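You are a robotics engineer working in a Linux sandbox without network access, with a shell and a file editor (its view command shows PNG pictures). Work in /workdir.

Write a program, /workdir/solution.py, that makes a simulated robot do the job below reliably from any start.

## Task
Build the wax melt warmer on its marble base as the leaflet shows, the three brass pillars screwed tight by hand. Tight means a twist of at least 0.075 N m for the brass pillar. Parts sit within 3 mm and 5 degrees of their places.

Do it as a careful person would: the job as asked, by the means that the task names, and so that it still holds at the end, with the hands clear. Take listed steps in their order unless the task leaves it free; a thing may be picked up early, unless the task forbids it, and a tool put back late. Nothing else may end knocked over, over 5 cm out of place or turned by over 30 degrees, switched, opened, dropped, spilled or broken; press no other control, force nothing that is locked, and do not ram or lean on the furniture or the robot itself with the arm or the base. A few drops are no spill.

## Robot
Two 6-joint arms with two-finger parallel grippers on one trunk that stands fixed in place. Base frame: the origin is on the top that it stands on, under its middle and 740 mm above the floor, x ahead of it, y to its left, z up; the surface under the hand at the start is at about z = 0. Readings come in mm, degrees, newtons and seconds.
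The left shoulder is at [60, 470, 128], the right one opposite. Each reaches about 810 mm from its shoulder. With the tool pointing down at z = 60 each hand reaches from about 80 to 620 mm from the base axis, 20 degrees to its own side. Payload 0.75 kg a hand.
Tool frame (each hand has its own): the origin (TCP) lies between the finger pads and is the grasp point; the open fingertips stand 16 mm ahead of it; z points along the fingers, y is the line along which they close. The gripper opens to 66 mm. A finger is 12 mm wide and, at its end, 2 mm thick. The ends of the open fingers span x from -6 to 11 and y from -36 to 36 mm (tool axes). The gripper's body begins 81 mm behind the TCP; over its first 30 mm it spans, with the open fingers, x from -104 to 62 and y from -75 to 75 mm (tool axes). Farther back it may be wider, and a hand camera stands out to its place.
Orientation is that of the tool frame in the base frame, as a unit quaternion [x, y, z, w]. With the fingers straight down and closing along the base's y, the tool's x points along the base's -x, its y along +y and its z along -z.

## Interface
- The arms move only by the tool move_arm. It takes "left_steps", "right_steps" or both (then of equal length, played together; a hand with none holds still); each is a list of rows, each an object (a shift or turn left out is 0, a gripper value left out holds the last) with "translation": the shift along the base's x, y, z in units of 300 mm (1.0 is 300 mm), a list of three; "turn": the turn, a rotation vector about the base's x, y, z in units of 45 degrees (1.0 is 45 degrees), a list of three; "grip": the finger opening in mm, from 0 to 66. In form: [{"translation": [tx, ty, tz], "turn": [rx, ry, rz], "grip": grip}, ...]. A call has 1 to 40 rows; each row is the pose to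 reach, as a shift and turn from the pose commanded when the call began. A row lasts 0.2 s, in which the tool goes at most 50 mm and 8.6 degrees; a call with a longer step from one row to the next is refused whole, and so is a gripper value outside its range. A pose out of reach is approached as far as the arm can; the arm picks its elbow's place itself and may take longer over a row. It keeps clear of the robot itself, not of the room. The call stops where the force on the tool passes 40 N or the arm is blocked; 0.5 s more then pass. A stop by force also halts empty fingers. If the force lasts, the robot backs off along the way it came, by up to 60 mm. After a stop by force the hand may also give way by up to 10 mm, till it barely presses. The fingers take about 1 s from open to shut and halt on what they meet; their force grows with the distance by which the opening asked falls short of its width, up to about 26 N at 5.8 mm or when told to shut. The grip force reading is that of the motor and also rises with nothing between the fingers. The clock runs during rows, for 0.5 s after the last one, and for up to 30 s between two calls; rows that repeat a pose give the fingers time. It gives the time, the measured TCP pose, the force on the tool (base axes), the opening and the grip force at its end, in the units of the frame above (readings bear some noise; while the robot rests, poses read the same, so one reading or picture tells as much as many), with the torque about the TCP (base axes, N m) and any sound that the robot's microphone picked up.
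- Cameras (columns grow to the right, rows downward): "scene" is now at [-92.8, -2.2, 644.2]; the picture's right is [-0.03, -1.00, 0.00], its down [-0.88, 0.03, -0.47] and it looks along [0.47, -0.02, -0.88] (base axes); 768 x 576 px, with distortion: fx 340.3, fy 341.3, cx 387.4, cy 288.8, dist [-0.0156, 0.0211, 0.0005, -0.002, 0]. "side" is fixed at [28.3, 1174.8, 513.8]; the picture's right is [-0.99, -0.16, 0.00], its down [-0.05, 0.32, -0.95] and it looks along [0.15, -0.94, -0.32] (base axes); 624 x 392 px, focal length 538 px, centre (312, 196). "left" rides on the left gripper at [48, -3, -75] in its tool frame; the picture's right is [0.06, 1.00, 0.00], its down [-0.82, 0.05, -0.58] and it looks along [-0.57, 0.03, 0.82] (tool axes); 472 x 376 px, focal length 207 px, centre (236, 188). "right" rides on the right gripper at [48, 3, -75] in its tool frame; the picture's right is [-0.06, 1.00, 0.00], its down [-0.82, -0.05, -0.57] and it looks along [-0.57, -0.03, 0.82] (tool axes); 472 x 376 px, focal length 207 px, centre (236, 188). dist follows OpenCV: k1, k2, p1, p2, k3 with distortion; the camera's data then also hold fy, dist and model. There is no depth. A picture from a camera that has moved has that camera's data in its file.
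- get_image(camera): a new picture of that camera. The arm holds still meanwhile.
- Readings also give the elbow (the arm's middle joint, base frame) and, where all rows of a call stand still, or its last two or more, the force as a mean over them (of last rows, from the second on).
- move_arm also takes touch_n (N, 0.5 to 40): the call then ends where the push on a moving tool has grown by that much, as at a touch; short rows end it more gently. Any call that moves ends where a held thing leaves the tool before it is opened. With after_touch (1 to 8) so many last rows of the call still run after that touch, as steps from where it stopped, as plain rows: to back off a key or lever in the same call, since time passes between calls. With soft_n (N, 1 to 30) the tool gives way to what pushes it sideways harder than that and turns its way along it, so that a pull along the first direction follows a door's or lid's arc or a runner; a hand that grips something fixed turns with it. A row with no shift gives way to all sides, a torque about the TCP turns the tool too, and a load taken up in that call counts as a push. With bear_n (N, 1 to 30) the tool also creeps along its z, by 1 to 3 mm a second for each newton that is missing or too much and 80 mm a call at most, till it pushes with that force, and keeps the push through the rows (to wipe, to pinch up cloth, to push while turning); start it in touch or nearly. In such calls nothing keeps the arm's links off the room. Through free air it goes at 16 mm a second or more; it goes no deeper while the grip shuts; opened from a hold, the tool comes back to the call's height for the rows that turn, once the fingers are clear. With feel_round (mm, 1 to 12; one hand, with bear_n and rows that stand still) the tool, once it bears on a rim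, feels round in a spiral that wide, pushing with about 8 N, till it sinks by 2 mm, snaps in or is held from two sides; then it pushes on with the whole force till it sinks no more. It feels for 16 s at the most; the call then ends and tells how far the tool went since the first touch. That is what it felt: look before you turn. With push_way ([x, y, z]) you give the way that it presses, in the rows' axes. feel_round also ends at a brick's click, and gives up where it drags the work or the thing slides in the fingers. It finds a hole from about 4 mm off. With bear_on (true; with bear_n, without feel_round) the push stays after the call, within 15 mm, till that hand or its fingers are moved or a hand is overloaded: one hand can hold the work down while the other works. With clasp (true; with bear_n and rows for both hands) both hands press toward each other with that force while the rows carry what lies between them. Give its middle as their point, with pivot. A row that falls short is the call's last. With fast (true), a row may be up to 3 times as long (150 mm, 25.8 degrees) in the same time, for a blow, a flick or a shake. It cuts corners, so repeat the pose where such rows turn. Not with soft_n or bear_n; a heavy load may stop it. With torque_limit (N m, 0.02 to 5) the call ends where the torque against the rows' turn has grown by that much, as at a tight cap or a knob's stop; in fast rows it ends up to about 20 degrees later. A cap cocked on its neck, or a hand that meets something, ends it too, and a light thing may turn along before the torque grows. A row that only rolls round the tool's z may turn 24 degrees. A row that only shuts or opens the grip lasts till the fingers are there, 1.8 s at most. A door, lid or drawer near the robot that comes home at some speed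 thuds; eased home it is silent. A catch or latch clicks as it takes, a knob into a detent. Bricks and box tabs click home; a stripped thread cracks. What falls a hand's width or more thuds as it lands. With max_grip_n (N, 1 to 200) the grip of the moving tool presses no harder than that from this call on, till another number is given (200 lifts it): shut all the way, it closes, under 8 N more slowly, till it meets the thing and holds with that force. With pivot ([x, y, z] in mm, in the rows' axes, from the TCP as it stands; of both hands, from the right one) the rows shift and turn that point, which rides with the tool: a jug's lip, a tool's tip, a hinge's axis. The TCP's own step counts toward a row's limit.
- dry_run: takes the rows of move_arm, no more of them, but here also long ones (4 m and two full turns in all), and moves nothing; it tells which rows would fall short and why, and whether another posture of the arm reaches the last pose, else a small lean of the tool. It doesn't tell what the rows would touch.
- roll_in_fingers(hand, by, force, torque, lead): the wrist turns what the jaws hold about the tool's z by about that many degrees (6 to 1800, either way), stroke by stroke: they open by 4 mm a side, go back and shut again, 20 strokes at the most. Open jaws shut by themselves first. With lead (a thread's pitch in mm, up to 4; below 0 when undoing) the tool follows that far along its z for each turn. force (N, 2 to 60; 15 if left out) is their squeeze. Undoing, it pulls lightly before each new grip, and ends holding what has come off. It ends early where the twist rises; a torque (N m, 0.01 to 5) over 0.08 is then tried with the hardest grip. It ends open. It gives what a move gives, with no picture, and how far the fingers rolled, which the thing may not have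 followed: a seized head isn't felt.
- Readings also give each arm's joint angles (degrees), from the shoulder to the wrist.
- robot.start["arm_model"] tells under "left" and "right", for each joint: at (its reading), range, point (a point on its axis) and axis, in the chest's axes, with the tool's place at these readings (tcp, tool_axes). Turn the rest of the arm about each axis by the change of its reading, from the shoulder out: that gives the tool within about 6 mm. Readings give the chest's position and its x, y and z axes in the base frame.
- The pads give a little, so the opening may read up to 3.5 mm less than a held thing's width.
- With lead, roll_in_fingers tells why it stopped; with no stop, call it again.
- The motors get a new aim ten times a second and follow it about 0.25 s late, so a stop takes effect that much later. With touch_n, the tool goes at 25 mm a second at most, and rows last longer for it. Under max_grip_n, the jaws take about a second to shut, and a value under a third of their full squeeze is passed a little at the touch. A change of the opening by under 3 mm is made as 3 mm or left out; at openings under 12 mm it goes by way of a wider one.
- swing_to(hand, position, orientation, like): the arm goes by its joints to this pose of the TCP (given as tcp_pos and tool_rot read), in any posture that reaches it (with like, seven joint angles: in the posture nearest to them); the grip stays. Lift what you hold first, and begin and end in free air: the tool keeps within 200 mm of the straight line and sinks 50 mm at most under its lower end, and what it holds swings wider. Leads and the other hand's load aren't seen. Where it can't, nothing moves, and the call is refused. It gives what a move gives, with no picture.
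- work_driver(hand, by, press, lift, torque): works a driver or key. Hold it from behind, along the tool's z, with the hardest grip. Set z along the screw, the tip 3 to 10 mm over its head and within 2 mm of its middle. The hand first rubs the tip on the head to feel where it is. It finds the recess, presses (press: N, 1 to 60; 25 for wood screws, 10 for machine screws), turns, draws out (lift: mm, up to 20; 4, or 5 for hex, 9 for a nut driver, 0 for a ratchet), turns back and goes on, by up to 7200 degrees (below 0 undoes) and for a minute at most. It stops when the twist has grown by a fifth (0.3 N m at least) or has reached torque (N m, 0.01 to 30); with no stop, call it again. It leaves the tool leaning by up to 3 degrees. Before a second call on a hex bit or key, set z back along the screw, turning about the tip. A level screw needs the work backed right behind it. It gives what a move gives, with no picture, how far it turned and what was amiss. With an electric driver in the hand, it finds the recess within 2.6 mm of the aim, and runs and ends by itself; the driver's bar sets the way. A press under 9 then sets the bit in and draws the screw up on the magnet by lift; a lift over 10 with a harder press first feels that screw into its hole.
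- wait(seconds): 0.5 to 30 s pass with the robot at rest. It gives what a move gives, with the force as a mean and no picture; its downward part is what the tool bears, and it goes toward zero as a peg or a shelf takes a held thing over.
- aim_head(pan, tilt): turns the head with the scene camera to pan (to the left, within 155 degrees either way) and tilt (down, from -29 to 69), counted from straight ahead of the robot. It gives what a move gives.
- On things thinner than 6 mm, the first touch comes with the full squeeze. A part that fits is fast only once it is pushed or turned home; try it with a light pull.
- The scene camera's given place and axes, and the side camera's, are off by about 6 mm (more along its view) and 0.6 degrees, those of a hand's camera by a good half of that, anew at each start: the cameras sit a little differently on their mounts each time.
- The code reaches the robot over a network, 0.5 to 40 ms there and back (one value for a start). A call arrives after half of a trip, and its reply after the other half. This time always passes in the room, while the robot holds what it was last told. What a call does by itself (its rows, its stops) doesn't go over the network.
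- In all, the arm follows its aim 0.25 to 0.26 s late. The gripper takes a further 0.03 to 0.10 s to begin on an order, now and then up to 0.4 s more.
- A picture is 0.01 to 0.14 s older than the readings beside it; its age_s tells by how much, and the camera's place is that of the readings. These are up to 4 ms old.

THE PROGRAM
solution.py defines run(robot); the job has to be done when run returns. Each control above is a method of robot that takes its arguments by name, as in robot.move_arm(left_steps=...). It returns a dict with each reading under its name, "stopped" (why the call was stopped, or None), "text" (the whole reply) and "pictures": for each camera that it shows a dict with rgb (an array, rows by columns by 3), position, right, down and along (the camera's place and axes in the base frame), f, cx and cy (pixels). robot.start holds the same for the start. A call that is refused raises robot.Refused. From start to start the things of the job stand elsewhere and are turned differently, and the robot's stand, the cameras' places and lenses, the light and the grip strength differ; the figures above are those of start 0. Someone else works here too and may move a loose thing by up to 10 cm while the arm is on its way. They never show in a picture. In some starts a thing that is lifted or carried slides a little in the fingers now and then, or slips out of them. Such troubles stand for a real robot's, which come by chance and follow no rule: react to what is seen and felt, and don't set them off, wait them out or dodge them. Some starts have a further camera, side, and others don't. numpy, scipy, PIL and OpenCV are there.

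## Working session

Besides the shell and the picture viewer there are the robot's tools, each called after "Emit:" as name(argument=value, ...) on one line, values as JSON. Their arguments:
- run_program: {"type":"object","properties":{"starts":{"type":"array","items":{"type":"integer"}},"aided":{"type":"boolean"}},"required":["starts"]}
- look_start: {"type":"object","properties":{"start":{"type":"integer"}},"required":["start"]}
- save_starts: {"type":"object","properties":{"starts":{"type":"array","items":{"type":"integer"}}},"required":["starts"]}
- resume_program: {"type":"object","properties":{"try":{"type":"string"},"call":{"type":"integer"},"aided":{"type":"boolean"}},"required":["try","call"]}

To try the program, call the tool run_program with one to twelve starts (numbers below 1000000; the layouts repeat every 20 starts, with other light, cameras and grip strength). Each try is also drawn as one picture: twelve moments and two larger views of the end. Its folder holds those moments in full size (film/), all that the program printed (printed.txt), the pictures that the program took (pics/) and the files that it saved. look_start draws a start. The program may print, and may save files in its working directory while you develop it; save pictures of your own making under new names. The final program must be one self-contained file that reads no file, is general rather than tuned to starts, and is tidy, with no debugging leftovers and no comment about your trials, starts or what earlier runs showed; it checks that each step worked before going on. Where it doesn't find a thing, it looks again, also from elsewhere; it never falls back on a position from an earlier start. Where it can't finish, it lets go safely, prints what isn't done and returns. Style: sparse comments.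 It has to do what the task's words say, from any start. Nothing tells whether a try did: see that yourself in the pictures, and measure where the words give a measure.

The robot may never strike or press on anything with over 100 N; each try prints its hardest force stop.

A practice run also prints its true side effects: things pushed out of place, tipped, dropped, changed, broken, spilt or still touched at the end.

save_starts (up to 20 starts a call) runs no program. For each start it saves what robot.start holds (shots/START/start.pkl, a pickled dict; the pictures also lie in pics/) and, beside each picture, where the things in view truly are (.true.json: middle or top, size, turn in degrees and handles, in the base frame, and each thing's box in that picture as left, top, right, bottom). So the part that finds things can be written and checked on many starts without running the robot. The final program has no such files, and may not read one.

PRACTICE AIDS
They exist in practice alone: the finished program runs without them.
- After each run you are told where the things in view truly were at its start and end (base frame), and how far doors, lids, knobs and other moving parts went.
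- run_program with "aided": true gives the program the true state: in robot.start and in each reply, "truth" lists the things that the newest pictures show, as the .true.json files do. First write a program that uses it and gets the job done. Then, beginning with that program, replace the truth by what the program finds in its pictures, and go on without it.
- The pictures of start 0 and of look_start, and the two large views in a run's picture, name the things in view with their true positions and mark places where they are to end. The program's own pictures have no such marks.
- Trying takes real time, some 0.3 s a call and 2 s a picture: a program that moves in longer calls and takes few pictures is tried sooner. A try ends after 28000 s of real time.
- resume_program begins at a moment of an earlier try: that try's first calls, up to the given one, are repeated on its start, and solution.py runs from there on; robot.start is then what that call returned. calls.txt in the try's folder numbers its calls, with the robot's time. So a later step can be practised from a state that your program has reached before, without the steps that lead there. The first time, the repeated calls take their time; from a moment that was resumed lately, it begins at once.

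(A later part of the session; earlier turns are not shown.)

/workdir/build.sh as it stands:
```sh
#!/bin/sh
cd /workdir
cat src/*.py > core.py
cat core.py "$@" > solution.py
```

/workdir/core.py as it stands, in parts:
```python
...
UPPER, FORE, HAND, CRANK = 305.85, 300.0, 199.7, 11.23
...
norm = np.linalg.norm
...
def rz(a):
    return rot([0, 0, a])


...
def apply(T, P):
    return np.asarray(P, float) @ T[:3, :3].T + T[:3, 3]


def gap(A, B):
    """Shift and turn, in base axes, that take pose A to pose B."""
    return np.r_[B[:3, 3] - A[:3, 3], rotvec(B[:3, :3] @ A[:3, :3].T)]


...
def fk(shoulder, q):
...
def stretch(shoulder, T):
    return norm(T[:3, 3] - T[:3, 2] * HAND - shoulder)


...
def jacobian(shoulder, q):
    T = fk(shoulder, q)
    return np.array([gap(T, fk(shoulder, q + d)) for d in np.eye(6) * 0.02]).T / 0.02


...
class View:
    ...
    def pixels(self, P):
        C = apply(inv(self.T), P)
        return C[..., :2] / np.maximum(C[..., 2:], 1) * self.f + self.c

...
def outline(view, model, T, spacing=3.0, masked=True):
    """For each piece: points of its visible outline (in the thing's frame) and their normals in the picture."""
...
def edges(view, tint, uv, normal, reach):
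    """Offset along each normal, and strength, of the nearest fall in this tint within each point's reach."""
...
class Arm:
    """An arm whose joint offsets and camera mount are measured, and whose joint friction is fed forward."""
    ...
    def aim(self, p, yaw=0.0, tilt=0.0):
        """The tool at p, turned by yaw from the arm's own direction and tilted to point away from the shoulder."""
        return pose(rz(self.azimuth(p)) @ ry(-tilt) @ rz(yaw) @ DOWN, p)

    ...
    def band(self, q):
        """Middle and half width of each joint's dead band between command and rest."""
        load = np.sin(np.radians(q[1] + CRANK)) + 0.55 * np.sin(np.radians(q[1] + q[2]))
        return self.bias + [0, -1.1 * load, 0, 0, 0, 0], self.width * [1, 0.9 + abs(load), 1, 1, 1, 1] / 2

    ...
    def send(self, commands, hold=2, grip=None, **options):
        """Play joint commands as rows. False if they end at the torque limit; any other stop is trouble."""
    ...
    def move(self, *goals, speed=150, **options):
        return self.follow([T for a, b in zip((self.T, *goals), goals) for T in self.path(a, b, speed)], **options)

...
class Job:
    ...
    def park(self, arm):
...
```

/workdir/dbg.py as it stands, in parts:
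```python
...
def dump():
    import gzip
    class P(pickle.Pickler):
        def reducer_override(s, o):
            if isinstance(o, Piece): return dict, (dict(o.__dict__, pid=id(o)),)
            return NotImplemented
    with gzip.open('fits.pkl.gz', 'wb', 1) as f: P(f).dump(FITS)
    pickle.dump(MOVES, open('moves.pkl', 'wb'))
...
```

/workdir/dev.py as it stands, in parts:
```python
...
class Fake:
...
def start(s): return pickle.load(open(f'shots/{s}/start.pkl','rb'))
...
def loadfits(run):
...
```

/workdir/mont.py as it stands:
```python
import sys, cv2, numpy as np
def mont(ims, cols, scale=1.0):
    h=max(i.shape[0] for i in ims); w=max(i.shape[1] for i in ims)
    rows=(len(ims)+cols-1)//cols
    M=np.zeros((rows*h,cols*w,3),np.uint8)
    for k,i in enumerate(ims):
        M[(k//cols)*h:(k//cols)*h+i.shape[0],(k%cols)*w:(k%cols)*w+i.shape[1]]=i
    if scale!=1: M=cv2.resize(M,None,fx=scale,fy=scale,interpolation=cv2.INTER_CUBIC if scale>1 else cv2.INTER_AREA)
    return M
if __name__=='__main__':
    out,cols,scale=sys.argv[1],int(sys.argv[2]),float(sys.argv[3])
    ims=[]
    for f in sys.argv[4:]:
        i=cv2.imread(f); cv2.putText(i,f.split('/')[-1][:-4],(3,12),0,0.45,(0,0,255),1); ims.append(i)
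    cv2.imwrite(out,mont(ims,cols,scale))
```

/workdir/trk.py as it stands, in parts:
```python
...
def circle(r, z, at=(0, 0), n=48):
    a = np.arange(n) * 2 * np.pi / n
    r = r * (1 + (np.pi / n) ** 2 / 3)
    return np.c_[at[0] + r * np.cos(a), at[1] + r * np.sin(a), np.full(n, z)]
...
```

View /workdir/start0/pics/000_scene.png

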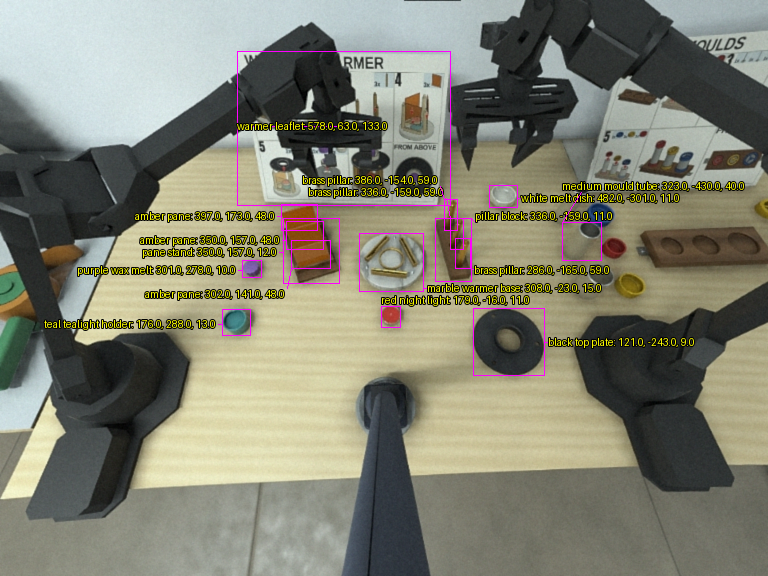

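```bash
cd /workdir && ls runs && ls runs/020_start4 && cat t17.py t18.py t12.py t8.py && cat runs/020_start4/printed.txt | head -120
```

```text
002_start0
003_start0
004_start1
004_start3
005_start1
006_start0
007_start0
007_start2
008_start0
009_start0
010_start0
011_start0
012_start0
013_start0
014_start0
015_start0
016_start0
017_start0
018_start0
018_start18
019_start18
020_start4
020_start5
020_start6
020_start7
020_start8
020_start9
021_start7
022_start12
calls.txt
ck_0.pkl
ck_1.pkl
ck_10.pkl
ck_2.pkl
ck_3.pkl
ck_4.pkl
ck_5.pkl
ck_6.pkl
ck_7.pkl
ck_8.pkl
ck_9.pkl
film
film.png
fits.pkl.gz
moves.pkl
pics
printed.txt
solution.py
from dev import *
np.set_printoptions(precision=2)
for run in ['020_start%d'%s for s in (4,5,6,7,8,9)]+['018_start0']:
  M=pickle.load(open(f'runs/{run}/moves.pkl','rb'))
  for side in ('left','right'):
    a=Arm(Fake(start(0)),side); prev=None; H=[[] for _ in range(6)]; S=[[] for _ in range(6)]
    for m in M:
        if m['side']!=side: continue
        if m['who']!='move' or 'torque_limit' in m['o'] or abs(m['force'][2])>5.5: prev=None; continue
        c=m['commands'][-1]; q=m['q']; mid,half=a.band(q)
        d=np.diff(np.vstack([m['c0'],m['commands']]),axis=0)
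        way=np.array([np.sign(x[abs(x)>1e-6][-1]) if (abs(x)>1e-6).any() else 0 for x in d.T])
        mono=np.array([(x*w>=-1e-9).all() for x,w in zip(d.T,way)])
        slid=mono&((q-m['q0'])*way>0.1); lead=c-q-mid
        if prev and abs(q-m['q0']).max()<6:
            for j in range(6):
                if slid[j] and prev[0][j]:
                    if way[j]!=prev[1][j]: H[j].append((lead[j]-prev[2][j])*way[j]/2/half[j])
                    else: S[j].append((lead[j]-prev[2][j])*way[j])
        prev=(slid,way,lead)
    print(run[4:],side[0],' '.join('%.2f±%.2f(%d)'%(np.median(h),1.48*np.median(abs(h-np.median(h))),len(h)) if h else '-' for h in H),'| same',' '.join('%.2f'%np.std(s) if s else '-' for s in S))
from dev import *
import sys
np.set_printoptions(precision=2)
M=pickle.load(open(f'runs/{sys.argv[1]}/moves.pkl','rb'))
a=Arm(Fake(start(0)),'left')
for i in range(int(sys.argv[2]),int(sys.argv[3])):
    m=M[i]; c=m['commands'][-1]; q=m['q']; mid,half=a.band(q)
    print(i,'dc',(c-m['c0'])[[0,1,2,4]],'dq',(q-m['q0'])[[0,1,2,4]],'lead',(c-q-mid)[[0,1,2,4]],half[[0,1,2,4]],len(m['commands']))
from dev import *
import sys
np.set_printoptions(precision=1)
M=pickle.load(open(f'runs/{sys.argv[1]}/moves.pkl','rb'))
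for side in ('left','right'):
  a=Arm(Fake(start(0)),side)
  for i,m in enumerate(M):
    if m['side']!=side: continue
    c=m['commands'][-1]; q=m['q']; mid,half=a.band(q)
    d=np.diff(np.vstack([m['c0'],m['commands']]),axis=0); way=np.array([np.sign(x[abs(x)>1e-6][-1]) if (abs(x)>1e-6).any() else 0 for x in d.T])
    if 'torque_limit' in m['o'] and abs(c-q)[5]>3: print(side[0],i,'t%.0f'%m['t'],'STOP')
    if abs(q-m['q0'])[:3].max()<6 or 'torque_limit' in m['o']: continue
    A,B=fk(a.shoulder,q+mid+way*half),fk(a.shoulder,c)
    g=gap(A,B)
    print(side[0],i,'t%.0f'%m['t'],'str %.0f max %.0f'%(stretch(a.shoulder,B),max(stretch(a.shoulder,fk(a.shoulder,x)) for x in m['commands'])),g[:3],A[:3,:3].T@g[3:])
from dev import *
import sys
NAMES={'marble warmer base':'base','pane stand':'stand','pillar block':'block','black top plate':'plate','teal tealight holder':'holder','red night light':'light','white melt dish':'dish','purple wax melt':'wax'}
def truejob(s):
    J=Job(Fake(start(s)))
    for t in truth(s):
        n=NAMES.get(t['name'])
        if n: J.things[n].put(flat(t['centre'][0]+3,t['centre'][1],0,t['yaw']+(0 if n in('stand','block') else 90)))
        if t['name']=='warmer leaflet': J.leaflet=flat(*t['centre'][:2],0,t['yaw']+90)@flat(-98,0)
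    if J.leaflet is None: J.leaflet=find_leaflet(View(start(s)['pictures']['scene']))
    for n,t in J.things.items():
        if not t.T[:3,3].any():
            P=[x for x in truth(s) if x['name']=='brass pillar']
            v=View(start(s)['pictures']['scene']); v.solids=J.fixed; sc,T=find_on_table(v,t); t.put(level(T))
    return J
def turns(seat,step=15): return [seat@flat(0,0,0,a) for a in range(0,360,step)]
def f(r): return '%s%2.0f(%.0f)'%(r[1].side[0],lean(r[2]),r[0]) if r[1] else '---'
if __name__=='__main__':
  for s in range(20):
    J=truejob(s); T=J.things; out=[]; t0=time.time()
    for n,par,z in (('holder','base',18),('light','holder',19)):
        out.append(n[0]+':'+f(J.plan(T[n],turns(flat(0,0,z)),T[par]))); T[n].put(T[par].T@flat(0,0,z),T[par])
    out.append('| P')
    for a in THIRDS:
        S=flat(*rz(a)[:2,0]*56,21)
        r=min(((J.plan(p,turns(S),J.base),p) for p in T['block'].children),key=lambda r:r[0][0])
        d=min(norm(apply(J.base.T@S,[0,0,0])[:2]-arm.shoulder[:2]) for arm in J.arms)
        out.append(f(r[0])+'/%.0f'%d); r[1].put(J.base.T@raised(S,-3),J.base)
    out.append('| G')
    for a in THIRDS:
        S=flat(*rz(a+60)[:2,0]*39,20,a+150)
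        r=min(((J.plan(p,turns(S,180),J.base),p) for p in T['stand'].children),key=lambda r:r[0][0])
        out.append(f(r[0])); r[1].put(J.base.T@S,J.base)
    out.append('|')
    for n,par,z,st in (('plate','base',113,120),('dish','plate',10.5,15),('wax','dish',9.5,15)):
        out.append(n[0]+':'+f(J.plan(T[n],turns(flat(0,0,z),st),T[par]))); T[n].put(T[par].T@flat(0,0,z),T[par])
    print('%2d'%s,' '.join(out),'%.0fs'%(time.time()-t0))
 survey  [395.6  82.4]
 survey ['marble'] [395.4  82.5]
[array([ 1. ,  0. ,  0.2, -2.4, -2.6,  2.7]), array([-0. , -0.5,  0.9, -0.5, -2.6,  1.5])] [17.1  7.3  0. ]
CK 0 30
 pick t96 l teal holder tilt 0 True open 45.2 [ 0.3 -0.5  0.   0.2 -0.2  0.3] f13
   down (0, 0) -3 [-0.9 -0.1  1.5  0.1  0.4 -0.2] [-1.9, 3.0, 14.7]
 place t108 True f17
 seated True 0.93 [-0.3  0.1  2.2 -1.8 -2.1 -0. ] true [403.0, 93.0] y17 t4 z[17.0, 48.0] | true [403.0, 93.0] y-92 t0 z[0.0, 30.0]
CK 1 48
 pick t130 l night light tilt 0 True open 37.1 [ 0.4 -0.4 -1.1  0.3  0.2 -0.2] f22
   down (0, 0) -3 [ 0.2 -0.3  0.  -0.1 -0.1 -0.1] [1.1, -0.8, 8.2]
 place t148 True f26
 seated True 1.00 [-0.4  0.3 -0.1  0.4  0.8 -0. ] true [403.0, 93.0] y-78 t0 z[37.0, 58.0] | true [403.0, 93.0] y-92 t0 z[0.0, 30.0]
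CK 2 70
 pick t167 l brass pillar tilt 15 True open 13.3 [ 1.   0.2 -0.2 -0.4  0.5 -0.3] f31
   down (0, 0) -3 [ 0.6 -0.9 -1.4  0.1  0.1  0.2] [2.0, -1.9, 6.1]
 place t180 True f35
   twist t197 l tilt 0 0.05 by 299  12.9
   twist t216 l tilt 0 0.05 by 299  13.3
   twist t232 l tilt 0 0.05 by 299  13.3
   twist t246 l tilt 0 0.05 by 184 STOP 13.3
   twist t257 l tilt 0 0.14 by 29  13.3
   twist t261 l tilt 0 0.09 by 4 STOP 13.3
 screwed [414.5  95.2] 0.0
CK 3 141
 pick t277 l brass pillar tilt 30 True open 13.3 [-0.5 -0.5  0.1  0.2 -0.6 -0.2] f43
   down (0, 0) -3 [-0.8  0.6  0.4 -0.1  0.  -0.1] [-5.0, 6.3, 12.9]
 place t288 True f47
   twist t309 l tilt 0 0.05 by 300  13.3
   twist t324 l tilt 0 0.05 by 299  13.3
   twist t343 l tilt 0 0.05 by 300  13.3
   twist t359 l tilt 0 0.05 by 195 STOP 13.3
   twist t364 l tilt 0 0.14 by 29  13.3
   twist t370 l tilt 0 0.09 by 19 STOP 13.3
 screwed [411.  105.8] -3.9
CK 4 205
 pick t392 r brass pillar tilt 15 True open 13.3 [ 0.8  0.3 -2.9  0.2  1.1  0.4] f55
   down (0, 0) -3 [ 0.4 -0.9  3.2 -0.2 -0.2 -0.2] [2.8, 3.4, -0.4]
   down (0, 0) -7 [ 1.2  0.  -1.3 -0.1 -0.4  0. ] [-7.8, -11.8, 2.5]
 place t411 True f59
   twist t448 l tilt 0 0.05 by 299  13.3
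   twist t461 l tilt 0 0.05 by 299  13.3
   twist t474 l tilt 0 0.05 by 300  13.3
   twist t491 l tilt 0 0.05 by 184 STOP 13.3
   twist t503 l tilt 0 0.14 by 29  13.3
   twist t510 l tilt 0 0.09 by 2 STOP 13.3
 screwed [408.8 107.8] -8.1
CK 5 288
 pick t525 l amber pane tilt 8 True open 2.0 [ 2.9  0.1 -0.6 -0.1  0.2 -0.5] f68
   down (0, 0) -3 [-0.4  0.6 -0.2  0.1  0.1  0.1] [1.9, -3.4, 13.1]
 place t550 True f72
 seated True 0.80 [ 0.2 -0.2 -0.   1.8  1.   0.4] true [415.0, 74.0] y22 t2 z[18.0, 94.0] | true [400.0, 111.0] y-98 t0 z[0.0, 30.0]
CK 6 310
 pick t569 l amber pane tilt 8 True open 2.0 [ 1.5  0.3 -0.8 -0.2 -0.3 -0.5] f76
   down (0, 0) -3 [ 0.6 -0.   0.5 -0.1  0.1 -0. ] [-0.7, 1.6, 8.6]
 place t588 True f80
 seated True 0.94 [ 0.6 -0.4 -0.2  0.4 -0.5 -0.1] true [361.0, 116.0] y-98 t0 z[18.0, 94.0] | true [400.0, 111.0] y-98 t0 z[0.0, 30.0]
CK 7 328
 pick t604 l amber pane tilt 8 True open 2.0 [-0.5  0.1 -1.1 -0.3 -0.9 -0.1] f84
   down (0, 0) -3 [ 1.1  0.4 11.6  0.3  0.8  0.2] [-11.6, 8.7, 18.0]
   down (0, 0) -7 [-0.7  0.5  5.1  0.2  0.8 -0. ] [0.0, 0.5, 2.6]
   down (0, 0) -3 [0.4 0.3 2.1 0.2 0.4 0.2] [-4.5, 2.8, 13.5]
 place t638 True f90
 seated True 1.00 [-0.1  0.2 -0.5  0.1 -0.   0.1] true [424.0, 141.0] y-38 t0 z[18.0, 94.0] | true [400.0, 111.0] y-98 t0 z[0.0, 30.0]
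CK 8 353
 pick t662 r top plate tilt 38 False open 65.5  f95
 pick t675 r top plate tilt 38 False open 65.5  f97
 pick t698 r top plate tilt 38 True open 55.4 [-0.5  0.3 -0.9  0.2  0.4  0.3] f100
   down (0, 0) -3 [ 0.4  1.1  4.5  0.5 -0.4  0.3] [-1.5, -0.6, 3.4]
   down (0, 0) -7 [ 0.8  1.4 -0.9  0.5 -0.6  0.1] [-0.8, 2.0, 6.6]
 place t718 True f104
 seated True 0.94 [ 0.  0. -0. -0. -0. -0.] true [400.0, 111.0] y141 t0 z[113.0, 130.0] | true [400.0, 111.0] y-98 t0 z[0.0, 30.0]
CK 9 390
 pick t744 l melt dish tilt 0 True open 58.5 [ 0.  -0.4  0.3 -0.2  0.3 -0.4] f108
   down (0, 0) -3 [-0.7  0.2  1.9 -0.1  0.1  0.1] [6.7, -6.3, 1.5]
 place t761 True f112
 seated True 1.00 [-0.4  0.1  0.9 -0.2  0.4 -0. ] true [401.0, 110.0] y97 t0 z[124.0, 147.0] | true [400.0, 111.0] y-98 t0 z[0.0, 30.0]
CK 10 409
 pick t779 l wax melt tilt 0 True open 31.6 [-0.2 -0.3 -0.4  0.2  1.2  0. ] f117
   down (0, 0) -3 [ 1.  -1.6  0.8 -0.3 -0.6 -0.1] [2.6, -3.0, 11.0]
 place t797 True f121
 seated True 0.95 [ 0.8 -1.9  2.7  0.3 -0.1  0. ] true [400.0, 109.0] y-33 t0 z[135.0, 155.0] | true [400.0, 111.0] y-98 t0 z[0.0, 30.0]
```

```bash
cd /workdir && cat > e9.py <<'EOF'
import pickle
def run(robot):
    J=Job(robot); L=[]
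    rng=np.random.default_rng(1)
    for a in J.arms: J.park(a)
    for a,p in ((J.left,[380,60,170]),(J.right,[300,-200,190])):
        a.move(a.aim(np.array(p,float)),speed=200)
        c0=a.q+a.band(a.q)[0]; half=a.band(a.q)[1]
        def go(c,rows,hold,tag):
            b=a.command.copy(); q0=a.q.copy()
            a.send([b+(c-b)*(i+1)/rows for i in range(rows)],hold=hold)
            L.append(dict(side=a.side,tag=tag,c0=b,c=c.copy(),q0=q0,q=a.q.copy(),rows=rows,hold=hold,t=a.reply['time']))
        # staircases on all joints together
        amp=half+0.45
        for k in list(np.linspace(0,1,8))+list(np.linspace(1,-1,25))[1:]+list(np.linspace(-1,1,25))[1:]:
            go(c0+amp*k,1,2,'stair')
        for i in range(110):
            go(c0+rng.choice([-1,1],6)*(half+rng.uniform(-0.2,0.4,6)),int(rng.choice([1,2,4])),int(rng.choice([2,2,5])),'rand')
            if i%10==0: go(a.command,1,5,'still')
        a.parked=False; J.park(a)
    pickle.dump(L,open('L.pkl','wb'))
EOF
./build.sh e9.py
```

```text
(no output)
```

Emit:
run_program(starts=[8])

```text
start 8: the program ran to its end; ended at 547 s after 364 calls; force stops 0; side effects: none; picture: runs/023_start8/film.png
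truly, at the start (base frame, mm): marble warmer base middle [297.0, 82.0, 15.0], turned -100.0 degrees; teal tealight holder middle [277.0, 348.0, 13.0], turned -77.0 degrees; red night light middle [421.0, 7.0, 11.0], turned 119.0 degrees; amber pane middle [207.0, 248.0, 48.0], turned -93.0 degrees; amber pane middle [257.0, 246.0, 48.0], turned -93.0 degrees; amber pane middle [307.0, 244.0, 48.0], turned -93.0 degrees; black top plate middle [349.0, -219.0, 9.0], turned -92.0 degrees; white melt dish middle [484.0, -217.0, 11.0], turned -123.0 degrees; purple wax melt middle [396.0, 256.0, 10.0], turned 9.0 degrees; brass pillar middle [235.0, -56.0, 59.0], turned -93.0 degrees; brass pillar middle [285.0, -58.0, 59.0], turned -93.0 degrees; brass pillar middle [335.0, -61.0, 59.0], turned -93.0 degrees; pillar block middle [285.0, -58.0, 11.0], turned -93.0 degrees; pane stand middle [257.0, 246.0, 12.0], turned -93.0 degrees; medium mould tube middle [323.0, -330.0, 40.0], turned -90.0 degrees; wide mould tube middle [228.0, -330.0, 31.0], turned -90.0 degrees
truly, at the end (base frame, mm): marble warmer base middle [297.0, 82.0, 15.0], turned -100.0 degrees; teal tealight holder middle [277.0, 348.0, 13.0], turned -77.0 degrees; red night light middle [421.0, 7.0, 11.0], turned 119.0 degrees; amber pane middle [207.0, 248.0, 48.0], turned -93.0 degrees; amber pane middle [257.0, 246.0, 48.0], turned -93.0 degrees; amber pane middle [307.0, 244.0, 48.0], turned -93.0 degrees; black top plate middle [349.0, -219.0, 9.0], turned -92.0 degrees; white melt dish middle [484.0, -217.0, 11.0], turned -123.0 degrees; purple wax melt middle [396.0, 256.0, 10.0], turned 9.0 degrees; brass pillar middle [235.0, -56.0, 59.0], turned -93.0 degrees; brass pillar middle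 [285.0, -58.0, 59.0], turned -93.0 degrees; brass pillar middle [335.0, -61.0, 59.0], turned -93.0 degrees; red mould foot middle [323.0, -420.0, 10.0], turned -90.0 degrees; yellow mould foot middle [228.0, -420.0, 10.0], turned -90.0 degrees; medium mould tube middle [323.0, -330.0, 40.0], turned -90.0 degrees; wide mould tube middle [228.0, -330.0, 31.0], turned -90.0 degrees
```

```bash
cd /workdir && cat > t19.py <<'EOF'
from dev import *
import sys
L=pickle.load(open(f'runs/{sys.argv[1]}/L.pkl','rb'))
def plot(series,w=300,h=260,lim=None,label=''):
    im=np.full((h,w,3),255,np.uint8)
    X=np.concatenate([s[0] for s in series]); Y=np.concatenate([s[1] for s in series])
    x0,x1,y0,y1=X.min(),X.max(),Y.min(),Y.max()
    f=lambda x,y:(int(20+(x-x0)/(x1-x0+1e-9)*(w-30)),int(h-20-(y-y0)/(y1-y0+1e-9)*(h-40)))
    for x,y,c,line in series:
        P=[f(a,b) for a,b in zip(x,y)]
        if line: cv2.polylines(im,[np.array(P)],False,c,1)
        for p in P: cv2.circle(im,p,2,c,-1)
    cv2.putText(im,'%s x%.2f..%.2f y%.2f..%.2f'%(label,x0,x1,y0,y1),(2,12),0,0.38,(0,0,0),1)
    return im
if __name__=='__main__':
  ims=[]
  for side in ('left','right'):
    S=[m for m in L if m['side']==side and m['tag']=='stair']; R=[m for m in L if m['side']==side and m['tag']=='rand']
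    c=np.array([m['c'] for m in S]); q=np.array([m['q'] for m in S]); m0=c.mean(0)
    cr=np.array([m['c'] for m in R]); qr=np.array([m['q'] for m in R])
    for j in range(6):
        ims.append(plot([(c[:,j]-m0[j],q[:,j]-m0[j],(255,0,0),True),(cr[:,j]-m0[j],qr[:,j]-m0[j],(0,0,255),False)],label='%s%d'%(side[0],j)))
    print(side,[(m['q']-m['q0']).round(2).tolist() for m in L if m['side']==side and m['tag']=='still'][:5])
  cv2.imwrite('v/a.png',mont(ims,4,1))
EOF
python3 t19.py 023_start8
```

```text
left [[-0.01, 0.03, -0.12, -0.0, 0.02, 0.0], [0.02, 0.04, -0.08, -0.03, -0.0, 0.0], [0.01, 0.05, -0.12, 0.0, 0.01, 0.0], [-0.02, 0.01, -0.1, 0.03, -0.0, 0.0], [0.01, 0.02, 0.13, 0.0, -0.08, 0.0]]
right [[-0.04, 0.02, -0.05, 0.03, 0.02, 0.0], [0.0, -0.01, 0.04, 0.0, 0.03, 0.0], [-0.04, -0.06, -0.12, 0.04, 0.02, 0.0], [0.03, -0.07, -0.05, 0.02, -0.09, 0.0], [0.01, 0.03, 0.03, 0.01, 0.03, 0.0]]
```

View /workdir/v/a.png

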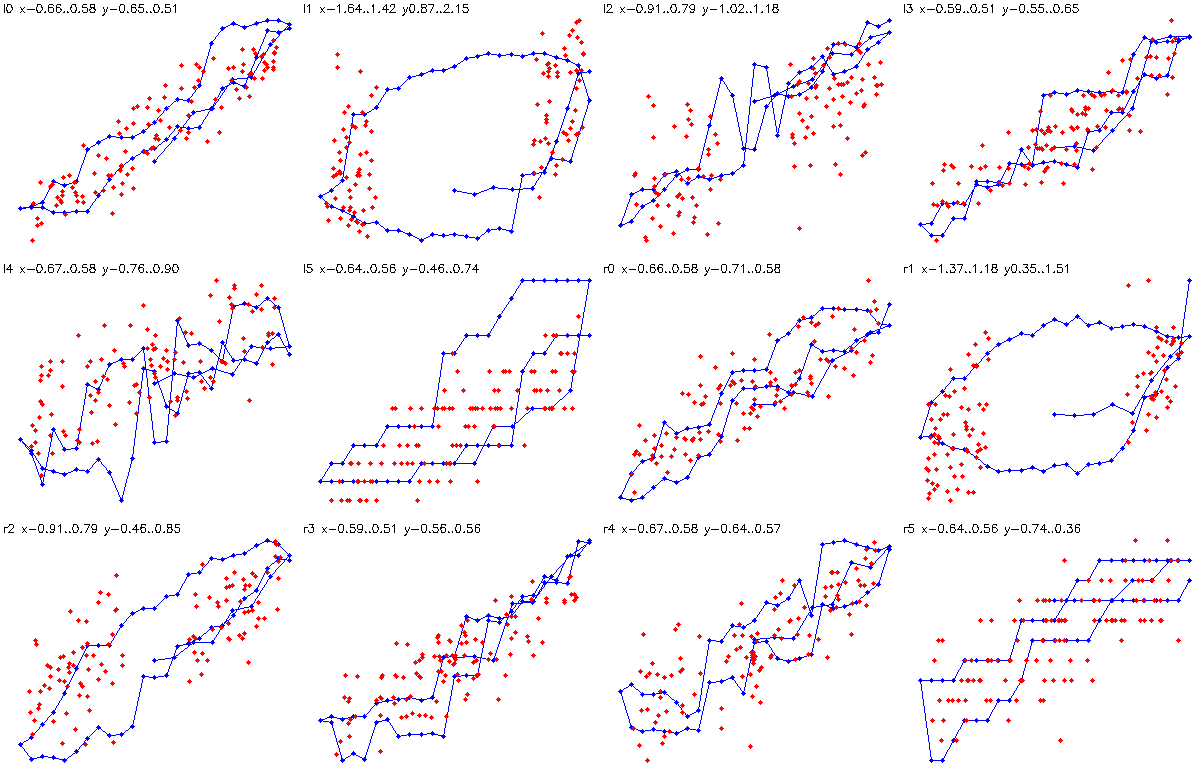

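```bash
cd /workdir && cat > t20.py <<'EOF'
from dev import *
import sys
L=pickle.load(open(f'runs/{sys.argv[1]}/L.pkl','rb'))
np.set_printoptions(precision=2)
for side in ('left','right'):
    a=Arm(Fake(start(0)),side)
    S=[m for m in L if m['side']==side and m['tag']=='stair']
    print(side,S[0]['q'],stretch(a.shoulder,fk(a.shoulder,S[0]['q'])),[round(stretch(a.shoulder,fk(a.shoulder,m['c']))) for m in S[::6]])
    for m in S[4:36]:
        A=rz(-m['q'][0])
        g=gap(fk(a.shoulder,m['c0']),fk(a.shoulder,m['c'])); h=gap(fk(a.shoulder,m['q0']),fk(a.shoulder,m['q']))
        print(' dc',(m['c']-m['c0'])[[0,1,2]],'dq',m['q']-m['q0'],'dp',A@h[:3])
EOF
python3 t20.py 023_start8
```

```text
left [-52.09  35.01  48.64   0.01  96.24  -0.3 ] 573.8524392157668 [575, 573, 574, 574, 575, 576, 575, 575, 574, 573]
 dc [0.09 0.22 0.12] dq [ 0.15  0.01  0.26  0.12 -0.04  0.1 ] dp [-0.62  1.77 -1.4 ]
 dc [0.09 0.22 0.12] dq [ 0.01  0.17 -0.01  0.37  0.21  0.  ] dp [-0.58  1.37 -1.5 ]
 dc [0.09 0.22 0.12] dq [ 0.17 -0.01  0.18  0.03 -0.02  0.1 ] dp [-0.48  1.65 -0.8 ]
 dc [0.09 0.22 0.12] dq [0.11 0.35 0.05 0.   0.02 0.6 ] dp [ 0.04  1.   -3.39]
 dc [-0.05 -0.13 -0.07] dq [ 0.02  0.21 -0.1  -0.03  0.29  0.  ] dp [-0.58  0.09 -1.3 ]
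 dc [-0.05 -0.13 -0.07] dq [-0.    0.03 -0.07  0.    0.07  0.  ] dp [-0.01 -0.    0.09]
 dc [-0.05 -0.13 -0.07] dq [-0.02  0.01 -0.16 -0.01 -0.07  0.  ] dp [ 0.74 -0.2   0.7 ]
 dc [-0.05 -0.13 -0.07] dq [-0.02  0.02 -0.06  0.03  0.03  0.  ] dp [ 0.09 -0.07  0.1 ]
 dc [-0.05 -0.13 -0.07] dq [ 0.02  0.   -0.02 -0.09 -0.02  0.  ] dp [ 0.15 -0.13  0.1 ]
 dc [-0.05 -0.13 -0.07] dq [-0.03 -0.02  0.18 -0.21 -0.41  0.  ] dp [ 0.89 -0.96 -0.8 ]
 dc [-0.05 -0.13 -0.07] dq [-0.08  0.01 -0.11  0.01  0.08 -0.1 ] dp [ 0.07 -0.7   0.5 ]
 dc [-0.05 -0.13 -0.07] dq [-0.22 -0.   -0.05 -0.01  0.05 -0.1 ] dp [-0.03 -2.    0.3 ]
 dc [-0.05 -0.13 -0.07] dq [-0.08  0.01 -0.1   0.01 -0.01 -0.1 ] dp [ 0.36 -0.67  0.4 ]
 dc [-0.05 -0.13 -0.07] dq [ 0.   -0.02 -0.53  0.    0.18  0.  ] dp [0.92 0.04 2.9 ]
 dc [-0.05 -0.13 -0.07] dq [-0.05 -0.01  0.69 -0.02 -0.91  0.  ] dp [ 1.13 -0.5  -3.5 ]
 dc [-0.05 -0.13 -0.07] dq [-0.07 -0.05  0.02  0.01 -0.01 -0.1 ] dp [-0.07 -0.58  0.31]
 dc [-0.05 -0.13 -0.07] dq [-0.05 -0.03 -1.01 -0.02  0.71  0.  ] dp [ 0.49 -0.51  5.5 ]
 dc [-0.05 -0.13 -0.07] dq [-0.03  0.   -0.08 -0.37 -0.09 -0.4 ] dp [ 0.55 -1.58  0.4 ]
 dc [-0.05 -0.13 -0.07] dq [ 0.   -0.03 -0.01 -0.    0.    0.  ] dp [ 0.  -0.   0.3]
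 dc [-0.05 -0.13 -0.07] dq [ 0.   -0.02 -0.05  0.   -0.04  0.  ] dp [0.27 0.03 0.4 ]
 dc [-0.05 -0.13 -0.07] dq [-0.03 -0.06  0.03 -0.11 -0.19  0.  ] dp [ 0.51 -0.65  0.4 ]
 dc [-0.05 -0.13 -0.07] dq [-0.04 -0.01 -0.07 -0.02  0.04  0.  ] dp [ 0.06 -0.42  0.4 ]
 dc [-0.05 -0.13 -0.07] dq [-0.17 -0.11  0.11  0.01 -0.48 -0.1 ] dp [ 1.26 -1.48  0.4 ]
 dc [-0.05 -0.13 -0.07] dq [-0.02 -0.04 -0.03 -0.11 -0.01  0.  ] dp [ 0.07 -0.56  0.5 ]
 dc [-0.05 -0.13 -0.07] dq [ 0.02 -0.   -0.15  0.01  0.15  0.  ] dp [-0.11  0.2   0.8 ]
 dc [-0.05 -0.13 -0.07] dq [-0.11 -0.38  0.   -0.   -0.41 -0.1 ] dp [ 1.12 -1.    3.5 ]
 dc [-0.05 -0.13 -0.07] dq [-0.02 -0.06 -0.05 -0.11  0.23  0.  ] dp [-0.7  -0.59  0.8 ]
 dc [-0.05 -0.13 -0.07] dq [-0.01 -0.03 -0.31 -0.    0.11 -0.1 ] dp [ 0.44 -0.09  1.9 ]
 dc [0.05 0.13 0.07] dq [ 0.01 -0.06  0.03 -0.06 -0.09  0.  ] dp [ 0.16 -0.13  0.4 ]
 dc [0.05 0.13 0.07] dq [ 0.   -0.02  0.16 -0.   -0.13  0.  ] dp [-0.01  0.   -0.6 ]
 dc [0.05 0.13 0.07] dq [-0.03 -0.03  0.06  0.09 -0.03  0.  ] dp [-0.09  0.06 -0.  ]
 dc [0.05 0.13 0.07] dq [-0.   -0.04  0.11 -0.   -0.02  0.  ] dp [-0.29 -0.04 -0.19]
right [48.31  0.51 96.28 -0.1  82.98  0.4 ] 446.51812575254587 [447, 445, 445, 447, 448, 450, 449, 447, 446, 444]
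 dc [0.09 0.18 0.12] dq [ 0.21 -0.04  0.19  0.    0.02  0.1 ] dp [-0.9   1.33 -0.71]
 dc [0.09 0.18 0.12] dq [0.06 0.17 0.02 0.13 0.23 0.  ] dp [-0.72  0.82 -1.2 ]
 dc [0.09 0.18 0.12] dq [ 0.11  0.13  0.18  0.1  -0.03  0.1 ] dp [-0.51  1.02 -1.7 ]
 dc [0.09 0.18 0.12] dq [0.04 0.11 0.13 0.07 0.11 0.  ] dp [-0.81  0.49 -1.3 ]
 dc [-0.05 -0.11 -0.07] dq [ 0.01 -0.01  0.07  0.01 -0.02  0.  ] dp [-0.21  0.08 -0.3 ]
 dc [-0.05 -0.11 -0.07] dq [ 0.08  0.01  0.03 -0.21  0.01  0.  ] dp [-0.16 -0.27 -0.2 ]
 dc [-0.05 -0.11 -0.07] dq [ 0.01  0.03 -0.03  0.    0.02  0.  ] dp [ 0.08  0.06 -0.01]
 dc [-0.05 -0.11 -0.07] dq [-0.    0.02 -0.05 -0.    0.02  0.  ] dp [ 0.15 -0.01  0.1 ]
 dc [-0.05 -0.11 -0.07] dq [ 0.01  0.01 -0.01 -0.1  -0.01  0.  ] dp [ 0.12 -0.29  0.  ]
 dc [-0.05 -0.11 -0.07] dq [-0.   -0.01 -0.03 -0.   -0.01  0.  ] dp [ 0.14 -0.01  0.2 ]
 dc [-0.05 -0.11 -0.07] dq [-0.05 -0.01  0.01 -0.07 -0.39  0.  ] dp [ 1.31 -0.59 -0.  ]
 dc [-0.05 -0.11 -0.07] dq [-0.01  0.04 -0.08 -0.01  0.19  0.  ] dp [-0.29 -0.12  0.21]
 dc [-0.05 -0.11 -0.07] dq [-0.08 -0.02 -0.02  0.01 -0.1  -0.1 ] dp [ 0.4  -0.45  0.2 ]
 dc [-0.05 -0.11 -0.07] dq [-0.04  0.05 -0.12 -0.02 -0.04  0.  ] dp [ 0.68 -0.32  0.31]
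 dc [-0.05 -0.11 -0.07] dq [-0.17 -0.04 -0.01  0.02  0.02 -0.1 ] dp [-0.06 -0.99  0.29]
 dc [-0.05 -0.11 -0.07] dq [-0.01  0.03 -0.07 -0.2  -0.1  -0.1 ] dp [ 0.66 -0.75  0.2 ]
 dc [-0.05 -0.11 -0.07] dq [-0.   -0.03 -0.   -0.   -0.04  0.  ] dp [ 0.13 -0.01  0.21]
 dc [-0.05 -0.11 -0.07] dq [-0.01 -0.05 -0.03 -0.21  0.01  0.  ] dp [ 0.03 -0.78  0.49]
 dc [-0.05 -0.11 -0.07] dq [-0.12  0.01 -0.07 -0.01 -0.08  0.  ] dp [ 0.59 -0.81  0.3 ]
 dc [-0.05 -0.11 -0.07] dq [-0.18 -0.03 -0.12  0.01  0.01 -0.2 ] dp [ 0.44 -1.09  0.8 ]
 dc [-0.05 -0.11 -0.07] dq [-0.02 -0.03 -0.   -0.01 -0.39  0.  ] dp [ 1.34 -0.14  0.2 ]
 dc [-0.05 -0.11 -0.07] dq [-0.01 -0.05 -0.   -0.   -0.03  0.  ] dp [ 0.06 -0.07  0.31]
 dc [-0.05 -0.11 -0.07] dq [-0.03 -0.06 -0.14 -0.01  0.08  0.  ] dp [ 0.22 -0.22  1.09]
 dc [-0.05 -0.11 -0.07] dq [ 0.06 -0.07 -0.15 -0.07  0.05  0.  ] dp [0.35 0.18 1.2 ]
 dc [-0.05 -0.11 -0.07] dq [-0.2  -0.   -0.11 -0.   -0.01 -0.1 ] dp [ 0.5 -1.3  0.6]
 dc [-0.05 -0.11 -0.07] dq [-0.03 -0.07 -0.07 -0.01  0.    0.  ] dp [ 0.2  -0.22  0.8 ]
 dc [-0.05 -0.11 -0.07] dq [-0.07 -0.06 -0.08  0.02  0.05  0.  ] dp [ 0.07 -0.36  0.79]
 dc [-0.05 -0.11 -0.07] dq [-0.14 -0.19 -0.04 -0.02 -0.04  0.  ] dp [ 0.08 -0.99  1.4 ]
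 dc [0.05 0.11 0.07] dq [-0.01  0.01 -0.09 -0.01 -0.2  -0.4 ] dp [ 1.06 -0.12  0.4 ]
 dc [0.05 0.11 0.07] dq [ 0.01 -0.04  0.01 -0.19 -0.02  0.  ] dp [-0.03 -0.57  0.21]
 dc [0.05 0.11 0.07] dq [ 0.06 -0.03 -0.01  0.03  0.01  0.1 ] dp [-0.04  0.49  0.2 ]
 dc [0.05 0.11 0.07] dq [ 0.05 -0.   -0.01 -0.03 -0.01  0.1 ] dp [0.08 0.22 0.1 ]
```

```bash
cd /workdir && cat > t21.py <<'EOF'
from dev import *
from scipy.optimize import minimize
np.set_printoptions(precision=2)
D=[]
for run in ['020_start%d'%s for s in (4,5,6,7,8,9)]+['018_start0','019_start18']:
  M=pickle.load(open(f'runs/{run}/moves.pkl','rb'))
  for side in ('left','right'):
    sh=np.array([60,470*(1 if side=='left' else -1),128.]); seq=[]
    for m in M:
        if m['side']!=side: continue
        q=m['q']; J=jacobian(sh,q)[:3]; J=rz(-q[0])@J
        load=np.sin(np.radians(q[1] + CRANK)) + 0.55 * np.sin(np.radians(q[1] + q[2]))
        free=m['who']=='move' and 'torque_limit' not in m['o'] and abs(m['force'][2])<5.5
        tip=q-m['q0']
        seq.append((np.vstack([m['commands']]),m['q0'],q,J,load,free,abs(tip).max()<6,m['held']))
    D.append(seq)
def ev(width,g,G,ret=False):
    E=[]
    for seq in D:
        b=np.zeros(6)
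        for C,q0,q,J,load,free,small,held in seq:
            half=width*[1,0.9+abs(load),1,1,1,1]/2; mid=b+[0,-1.1*load,0,0,0,0]
            p=q0
            for c in C[-12:]: p=np.clip(p,c-mid-half,c-mid+half)
            if not free: continue
            if small and held: E.append(J@(q-p))
            lead=C[-1]-mid-q; d=p-q0
            moved=(abs(q-q0)>0.06)&(abs(abs(C[-1]-mid-p)-half)<1e-6)
            way=np.sign(C[-1]-mid-p)
            e=lead-np.where(moved,way*half,np.clip(lead,-half,half))
            b=b+(g if small else G)*np.clip(e,-3,3)
    E=np.array(E)
    if ret: return E
    return np.sqrt(np.minimum(E[:,0]**2+E[:,1]**2+0.1*E[:,2]**2,9).mean())
W=np.array([0.34, 1.0, 0.8, 0.2, 0.35, 0.3])
def rep(w,g,G):
    E=ev(w,g,G,True); print(w,g,G,len(E),'rms',np.sqrt((E**2).mean(0)),'med',np.median(abs(E),0),'p90',np.percentile(norm(E[:,:2],axis=1),90).round(2))
rep(W,1,1)
for g,G in ((0.5,1),(0.5,0.5),(0.25,0.5),(0.25,0.25),(0,0)): rep(W,g,G)
w=W*[.7,1,.75,.6,.6,.6]
for g,G in ((1,1),(0.5,1),(0.5,0.5),(0.25,0.5),(0.25,0.25)): rep(w,g,G)
r=minimize(lambda x:ev(np.r_[abs(x[:5]),0.3],x[5],x[6]),np.r_[w[:5],0.5,0.5],method='Nelder-Mead',options=dict(maxfev=250)); x=r.x
rep(np.r_[abs(x[:5]),0.3],x[5],x[6])
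EOF
time python3 t21.py
```

```text
[0.34 1.   0.8  0.2  0.35 0.3 ] 1 1 437 rms [0.94 1.49 3.64] med [0.5  0.43 1.33] p90 1.8
[0.34 1.   0.8  0.2  0.35 0.3 ] 0.5 1 437 rms [1.02 2.07 4.11] med [0.46 0.39 1.48] p90 1.63
[0.34 1.   0.8  0.2  0.35 0.3 ] 0.5 0.5 437 rms [0.98 2.03 4.01] med [0.48 0.37 1.37] p90 1.46
[0.34 1.   0.8  0.2  0.35 0.3 ] 0.25 0.5 437 rms [1.12 2.67 4.9 ] med [0.44 0.36 1.35] p90 1.42
[0.34 1.   0.8  0.2  0.35 0.3 ] 0.25 0.25 437 rms [1.12 2.66 4.86] med [0.45 0.37 1.25] p90 1.42
[0.34 1.   0.8  0.2  0.35 0.3 ] 0 0 437 rms [2.12 3.53 6.84] med [1.63 0.43 3.85] p90 2.86
[0.24 1.   0.6  0.12 0.21 0.18] 1 1 437 rms [0.93 1.47 3.62] med [0.52 0.44 1.31] p90 1.6
[0.24 1.   0.6  0.12 0.21 0.18] 0.5 1 437 rms [1.04 2.07 4.19] med [0.5  0.41 1.41] p90 1.56
[0.24 1.   0.6  0.12 0.21 0.18] 0.5 0.5 437 rms [1.   2.06 4.09] med [0.48 0.39 1.31] p90 1.5
[0.24 1.   0.6  0.12 0.21 0.18] 0.25 0.5 437 rms [1.14 2.7  4.97] med [0.47 0.39 1.31] p90 1.46
[0.24 1.   0.6  0.12 0.21 0.18] 0.25 0.25 437 rms [1.14 2.69 4.89] med [0.47 0.39 1.23] p90 1.46
[0.3  1.16 0.72 0.13 0.2  0.3 ] 0.2912708016393206 0.42413957463297325 437 rms [1.05 2.55 4.48] med [0.41 0.36 1.03] p90 1.41
real	0m18.486s
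user	0m18.615s
sys	0m0.060s
```

```bash
cd /workdir && cat > t22.py <<'EOF'
from dev import *
import collections,sys
S=collections.defaultdict(list)
for run in sys.argv[1:]:
    F=loadfits(run); held=''
    for i,e in enumerate(F):
        if e['who']=='in_hand': held=e['name']
        S[e['who'],e['name'],tuple(e['sigma'])[:3], held if e['name']=='marble base' and e['sigma'][0]<4 else ''].append((e['share'],e['count'],run[-2:]+':%d'%i))
for k,v in S.items():
    v.sort(); print(k,len(v),' '.join('%.2f/%d(%s)'%x for x in v[:3]),'med %.2f/%d'%v[len(v)//2][:2])
EOF
python3 t22.py 020_start4 020_start5 020_start6 020_start7 020_start8 020_start9; cat t5.py | head -40; cat t13.py
```

```text
('sight', 'marble base', (np.int64(20), np.int64(20), np.int64(20)), '') 60 0.75/231(t8:8) 0.75/221(t9:8) 0.81/289(t8:5) med 0.96/328
('sight', 'teal holder', (np.float64(5.0), np.float64(5.0), np.float64(1.0)), '') 11 1.00/76(t6:11) 1.00/76(t7:11) 1.00/77(t4:10) med 1.00/78
('in_hand', 'teal holder', (1, 0.5, 3), '') 18 0.78/80(t4:15) 0.80/89(t5:15) 0.82/83(t6:15) med 0.85/94
('sight', 'marble base', (np.float64(3.0), np.float64(3.0), np.float64(2.0)), 'teal holder') 18 0.84/349(t7:16) 0.86/379(t8:16) 0.88/386(t5:16) med 0.92/362
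('sight', 'teal holder', (np.float64(2.0), np.float64(2.0), np.float64(2.0)), '') 6 0.93/76(t4:18) 0.94/77(t5:18) 0.95/77(t9:17) med 0.97/77
('sight', 'night light', (np.float64(5.0), np.float64(5.0), np.float64(1.0)), '') 9 1.00/60(t7:19) 1.00/60(t8:19) 1.00/61(t4:20) med 1.00/61
('in_hand', 'night light', (1, 0.5, 3), '') 18 0.99/82(t5:20) 0.99/83(t9:22) 1.00/75(t7:21) med 1.00/77
('sight', 'marble base', (np.float64(3.0), np.float64(3.0), np.float64(2.0)), 'night light') 18 0.84/371(t8:25) 0.87/467(t8:26) 0.89/463(t4:26) med 0.94/416
('sight', 'night light', (np.float64(2.0), np.float64(2.0), np.float64(2.0)), '') 6 1.00/60(t7:27) 1.00/62(t4:27) 1.00/62(t6:26) med 1.00/64
('sight', 'pillar block', (np.float64(5.0), np.float64(5.0), np.float64(1.0)), '') 25 0.60/88(t9:53) 0.74/136(t9:26) 0.76/157(t9:27) med 0.91/203
('in_hand', 'brass pillar', (1, 0.5, 3), '') 56 0.68/54(t8:60) 0.69/48(t7:57) 0.71/60(t8:42) med 0.85/55
('sight', 'marble base', (np.float64(3.0), np.float64(3.0), np.float64(2.0)), 'brass pillar') 146 0.63/420(t7:64) 0.64/202(t8:68) 0.64/395(t8:67) med 0.84/421
('sight', 'marble base', (np.float64(5.0), np.float64(5.0), np.float64(1.0)), '') 14 0.69/266(t4:92) 0.75/270(t4:95) 0.78/423(t5:88) med 0.84/381
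('sight', 'pane stand', (np.float64(5.0), np.float64(5.0), np.float64(1.0)), '') 19 0.83/309(t8:70) 0.85/317(t9:67) 0.85/304(t5:64) med 0.90/222
('in_hand', 'amber pane', (1, 0.5, 3), '') 56 0.63/75(t5:66) 0.67/79(t5:73) 0.70/86(t5:81) med 0.87/104
('sight', 'marble base', (np.float64(3.0), np.float64(3.0), np.float64(2.0)), 'amber pane') 56 0.64/373(t4:87) 0.65/376(t8:91) 0.67/366(t5:69) med 0.86/594
('sight', 'amber pane', (np.int64(2), np.int64(2), np.int64(2)), '') 18 0.38/25(t5:87) 0.80/47(t4:73) 0.90/88(t5:71) med 1.00/61
('sight', 'top plate', (np.float64(5.0), np.float64(5.0), np.float64(1.0)), '') 10 0.73/206(t4:93) 0.84/247(t4:94) 0.93/229(t8:96) med 0.96/238
('in_hand', 'top plate', (1, 0.5, 3), '') 15 0.60/170(t4:99) 0.67/191(t4:102) 0.72/205(t4:100) med 0.91/245
('sight', 'marble base', (np.float64(0.3), np.float64(0.3), np.float64(0.5)), 'top plate') 10 0.00/0(t4:101) 0.00/0(t4:103) 0.72/28(t9:99) med 0.87/26
('sight', 'marble base', (np.float64(3.0), np.float64(3.0), np.float64(2.0)), 'top plate') 5 0.83/297(t5:95) 0.85/251(t9:100) 0.86/267(t8:102) med 0.86/267
('sight', 'top plate', (np.int64(2), np.int64(2), np.int64(2)), '') 5 0.82/201(t8:103) 0.85/234(t5:96) 0.88/224(t9:101) med 0.88/224
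('sight', 'melt dish', (np.float64(5.0), np.float64(5.0), np.float64(1.0)), '') 6 0.97/116(t8:104) 0.98/97(t9:102) 0.98/107(t5:97) med 0.98/108
('in_hand', 'melt dish', (1, 0.5, 3), '') 19 0.41/39(t6:109) 0.44/43(t6:105) 0.44/42(t6:107) med 0.88/119
('sight', 'marble base', (np.float64(3.0), np.float64(3.0), np.float64(2.0)), 'melt dish') 18 0.49/75(t8:110) 0.65/132(t8:108) 0.68/211(t4:112) med 0.85/226
('sight', 'melt dish', (np.float64(2.0), np.float64(2.0), np.float64(2.0)), '') 4 1.00/101(t9:109) 1.00/104(t4:113) 1.00/105(t5:104) med 1.00/105
('sight', 'wax melt', (np.float64(5.0), np.float64(5.0), np.float64(1.0)), '') 7 0.90/53(t4:114) 0.90/55(t8:113) 0.92/55(t4:115) med 0.92/57
('in_hand', 'wax melt', (1, 0.5, 3), '') 12 0.73/62(t5:109) 0.75/60(t8:115) 0.79/66(t5:107) med 0.82/69
('sight', 'marble base', (np.float64(3.0), np.float64(3.0), np.float64(2.0)), 'wax melt') 12 0.44/132(t5:111) 0.49/148(t8:120) 0.60/183(t4:121) med 0.86/185
('sight', 'wax melt', (np.float64(2.0), np.float64(2.0), np.float64(2.0)), '') 4 0.04/2(t5:112) 0.07/3(t8:121) 0.84/38(t9:118) med 0.84/38
from dev import *
import sys
N=dict(base='marble warmer base',block='pillar block',stand='pane stand',holder='teal tealight holder',light='red night light',plate='black top plate',dish='white melt dish',wax='purple wax melt')
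ims=[]
for s in range(20):
    st=start(s); v=View(st['pictures']['scene']); tr={t['name']:t for t in truth(s)}; t0=time.time()
    Lf=find_leaflet(v); v.solids=solids(LEAFLET,Lf)+solids(ROBOT,np.eye(4))
    out=[]
    for k,th in make_things().items():
        sc,T=find_on_table(v,th); t=tr.get(N[k]);
        if T is None: out.append(k+' NONE!!'); continue
        th.put(T); v.solids+=solids(th.assembly(),T)
        if k in('dish','light','wax'): ims.append(draw(v,[(th.model,T)],k=3,pad=10,flip=False,label=f'{s} {sc:.2f}'))
        if t is None: out.append(f'{k} ?{sc:.2f}'); continue
        d=np.linalg.norm(T[:2,3]-t['centre'][:2])
        dy=wrap(heading(T[:,0])-t['yaw']-(90 if th.period==120 else 0),th.period) if th.period else 0
        out.append(f'{k[:2]} {sc:.2f}'+('Y!!' if abs(dy)>6 else '')+('!!' if d>36 else ''))
    lt=tr.get('warmer leaflet')
    print(s,' | '.join(o for o in out), (apply(Lf,[96,0,0])[:2]-lt['centre'][:2]).round() if lt else '',round(time.time()-t0))
cv2.imwrite('v/a.png',mont([i[:150,:150] for i in ims],12))
from dev import *
np.set_printoptions(precision=1)
rng=np.random.default_rng(0)
ims=[]
for run in ('018_start18','018_start0'):
  F=loadfits(run)
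  for i,e in enumerate(F):
    if e['who']!='in_hand': continue
    v=e['view']; fr=e['frame']
    if F[i-1]['name']!='marble base' or 'T1' not in dir() or nm!=e['name']: L0=inv(fr)@e['T0']
    nm=e['name']; T0=fr@L0
    sig=[1.0,0.5,4,0.4,3,0.4]; R=(16,10,6,4,3,2,2)
    T1,sh,n=fit(v,e['model'],T0,sig,R,fr)
    out=[]
    for k in range(8):
        d=np.r_[0,0,rng.uniform(-7,3),0,rng.uniform(-5,5),0]
        T2,sh2,_=fit(v,e['model'],fr@pose(rot(d[3:]),d[:3])@L0,sig,R,fr)
        out.append(norm(gap(T1,T2)[:3]))
    print(run[4:],i,nm[:10],'%.2f'%sh,gap(L0,inv(fr)@T1),np.array(out))
    if 'pane' in nm and len(ims)<16: ims.append(draw(v,[(e['model'],T1)],k=2,pad=14,label=str(i)))
cv2.imwrite('v/a.png',mont(ims,16))
```

```bash
cd /workdir && cat > t23.py <<'EOF'
from dev import *
import sys
def marks(e,k=2,T=None,label=''):
    v=e['view']; T=e['T'] if T is None else T
    im=cv2.resize(v.rgb[...,::-1],None,fx=k,fy=k,interpolation=cv2.INTER_CUBIC); U=[]
    for p,P,n in outline(v,e['model'],T):
        uv=v.pixels(apply(T,P)); o,s=edges(v,p.tint,uv,n,np.full(len(P),2.0))
        for u,a,b in zip(uv,o,s):
            cv2.circle(im,tuple(((u+.5)*k-.5).round().astype(int).tolist()),1,(255,0,0) if b>0.03 and abs(a)<1.3 else (0,0,255),-1); U.append(u)
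    if U:
        U=np.array(U); a=(np.maximum((U.min(0)-15)*k,0)).astype(int); b=((U.max(0)+15)*k).astype(int); im=im[a[1]:b[1],a[0]:b[0]]
    im=np.ascontiguousarray(im[::-1,::-1]); cv2.putText(im,label+' %.2f'%e['share'],(3,12),0,0.45,(0,0,255),1); return im
if __name__=='__main__':
    ims=[]; C={}
    for a in sys.argv[2:]:
        r,i=a.split(':')
        if r not in C: C[r]=loadfits(r)
        ims.append(marks(C[r][int(i)],label=a[4:]))
    cv2.imwrite('v/a.png',mont(ims,int(sys.argv[1]),1))
EOF
python3 t23.py 3 020_start7:64 020_start8:68 020_start4:87 020_start9:53 020_start8:108 020_start4:121
```

```text
(no output)
```

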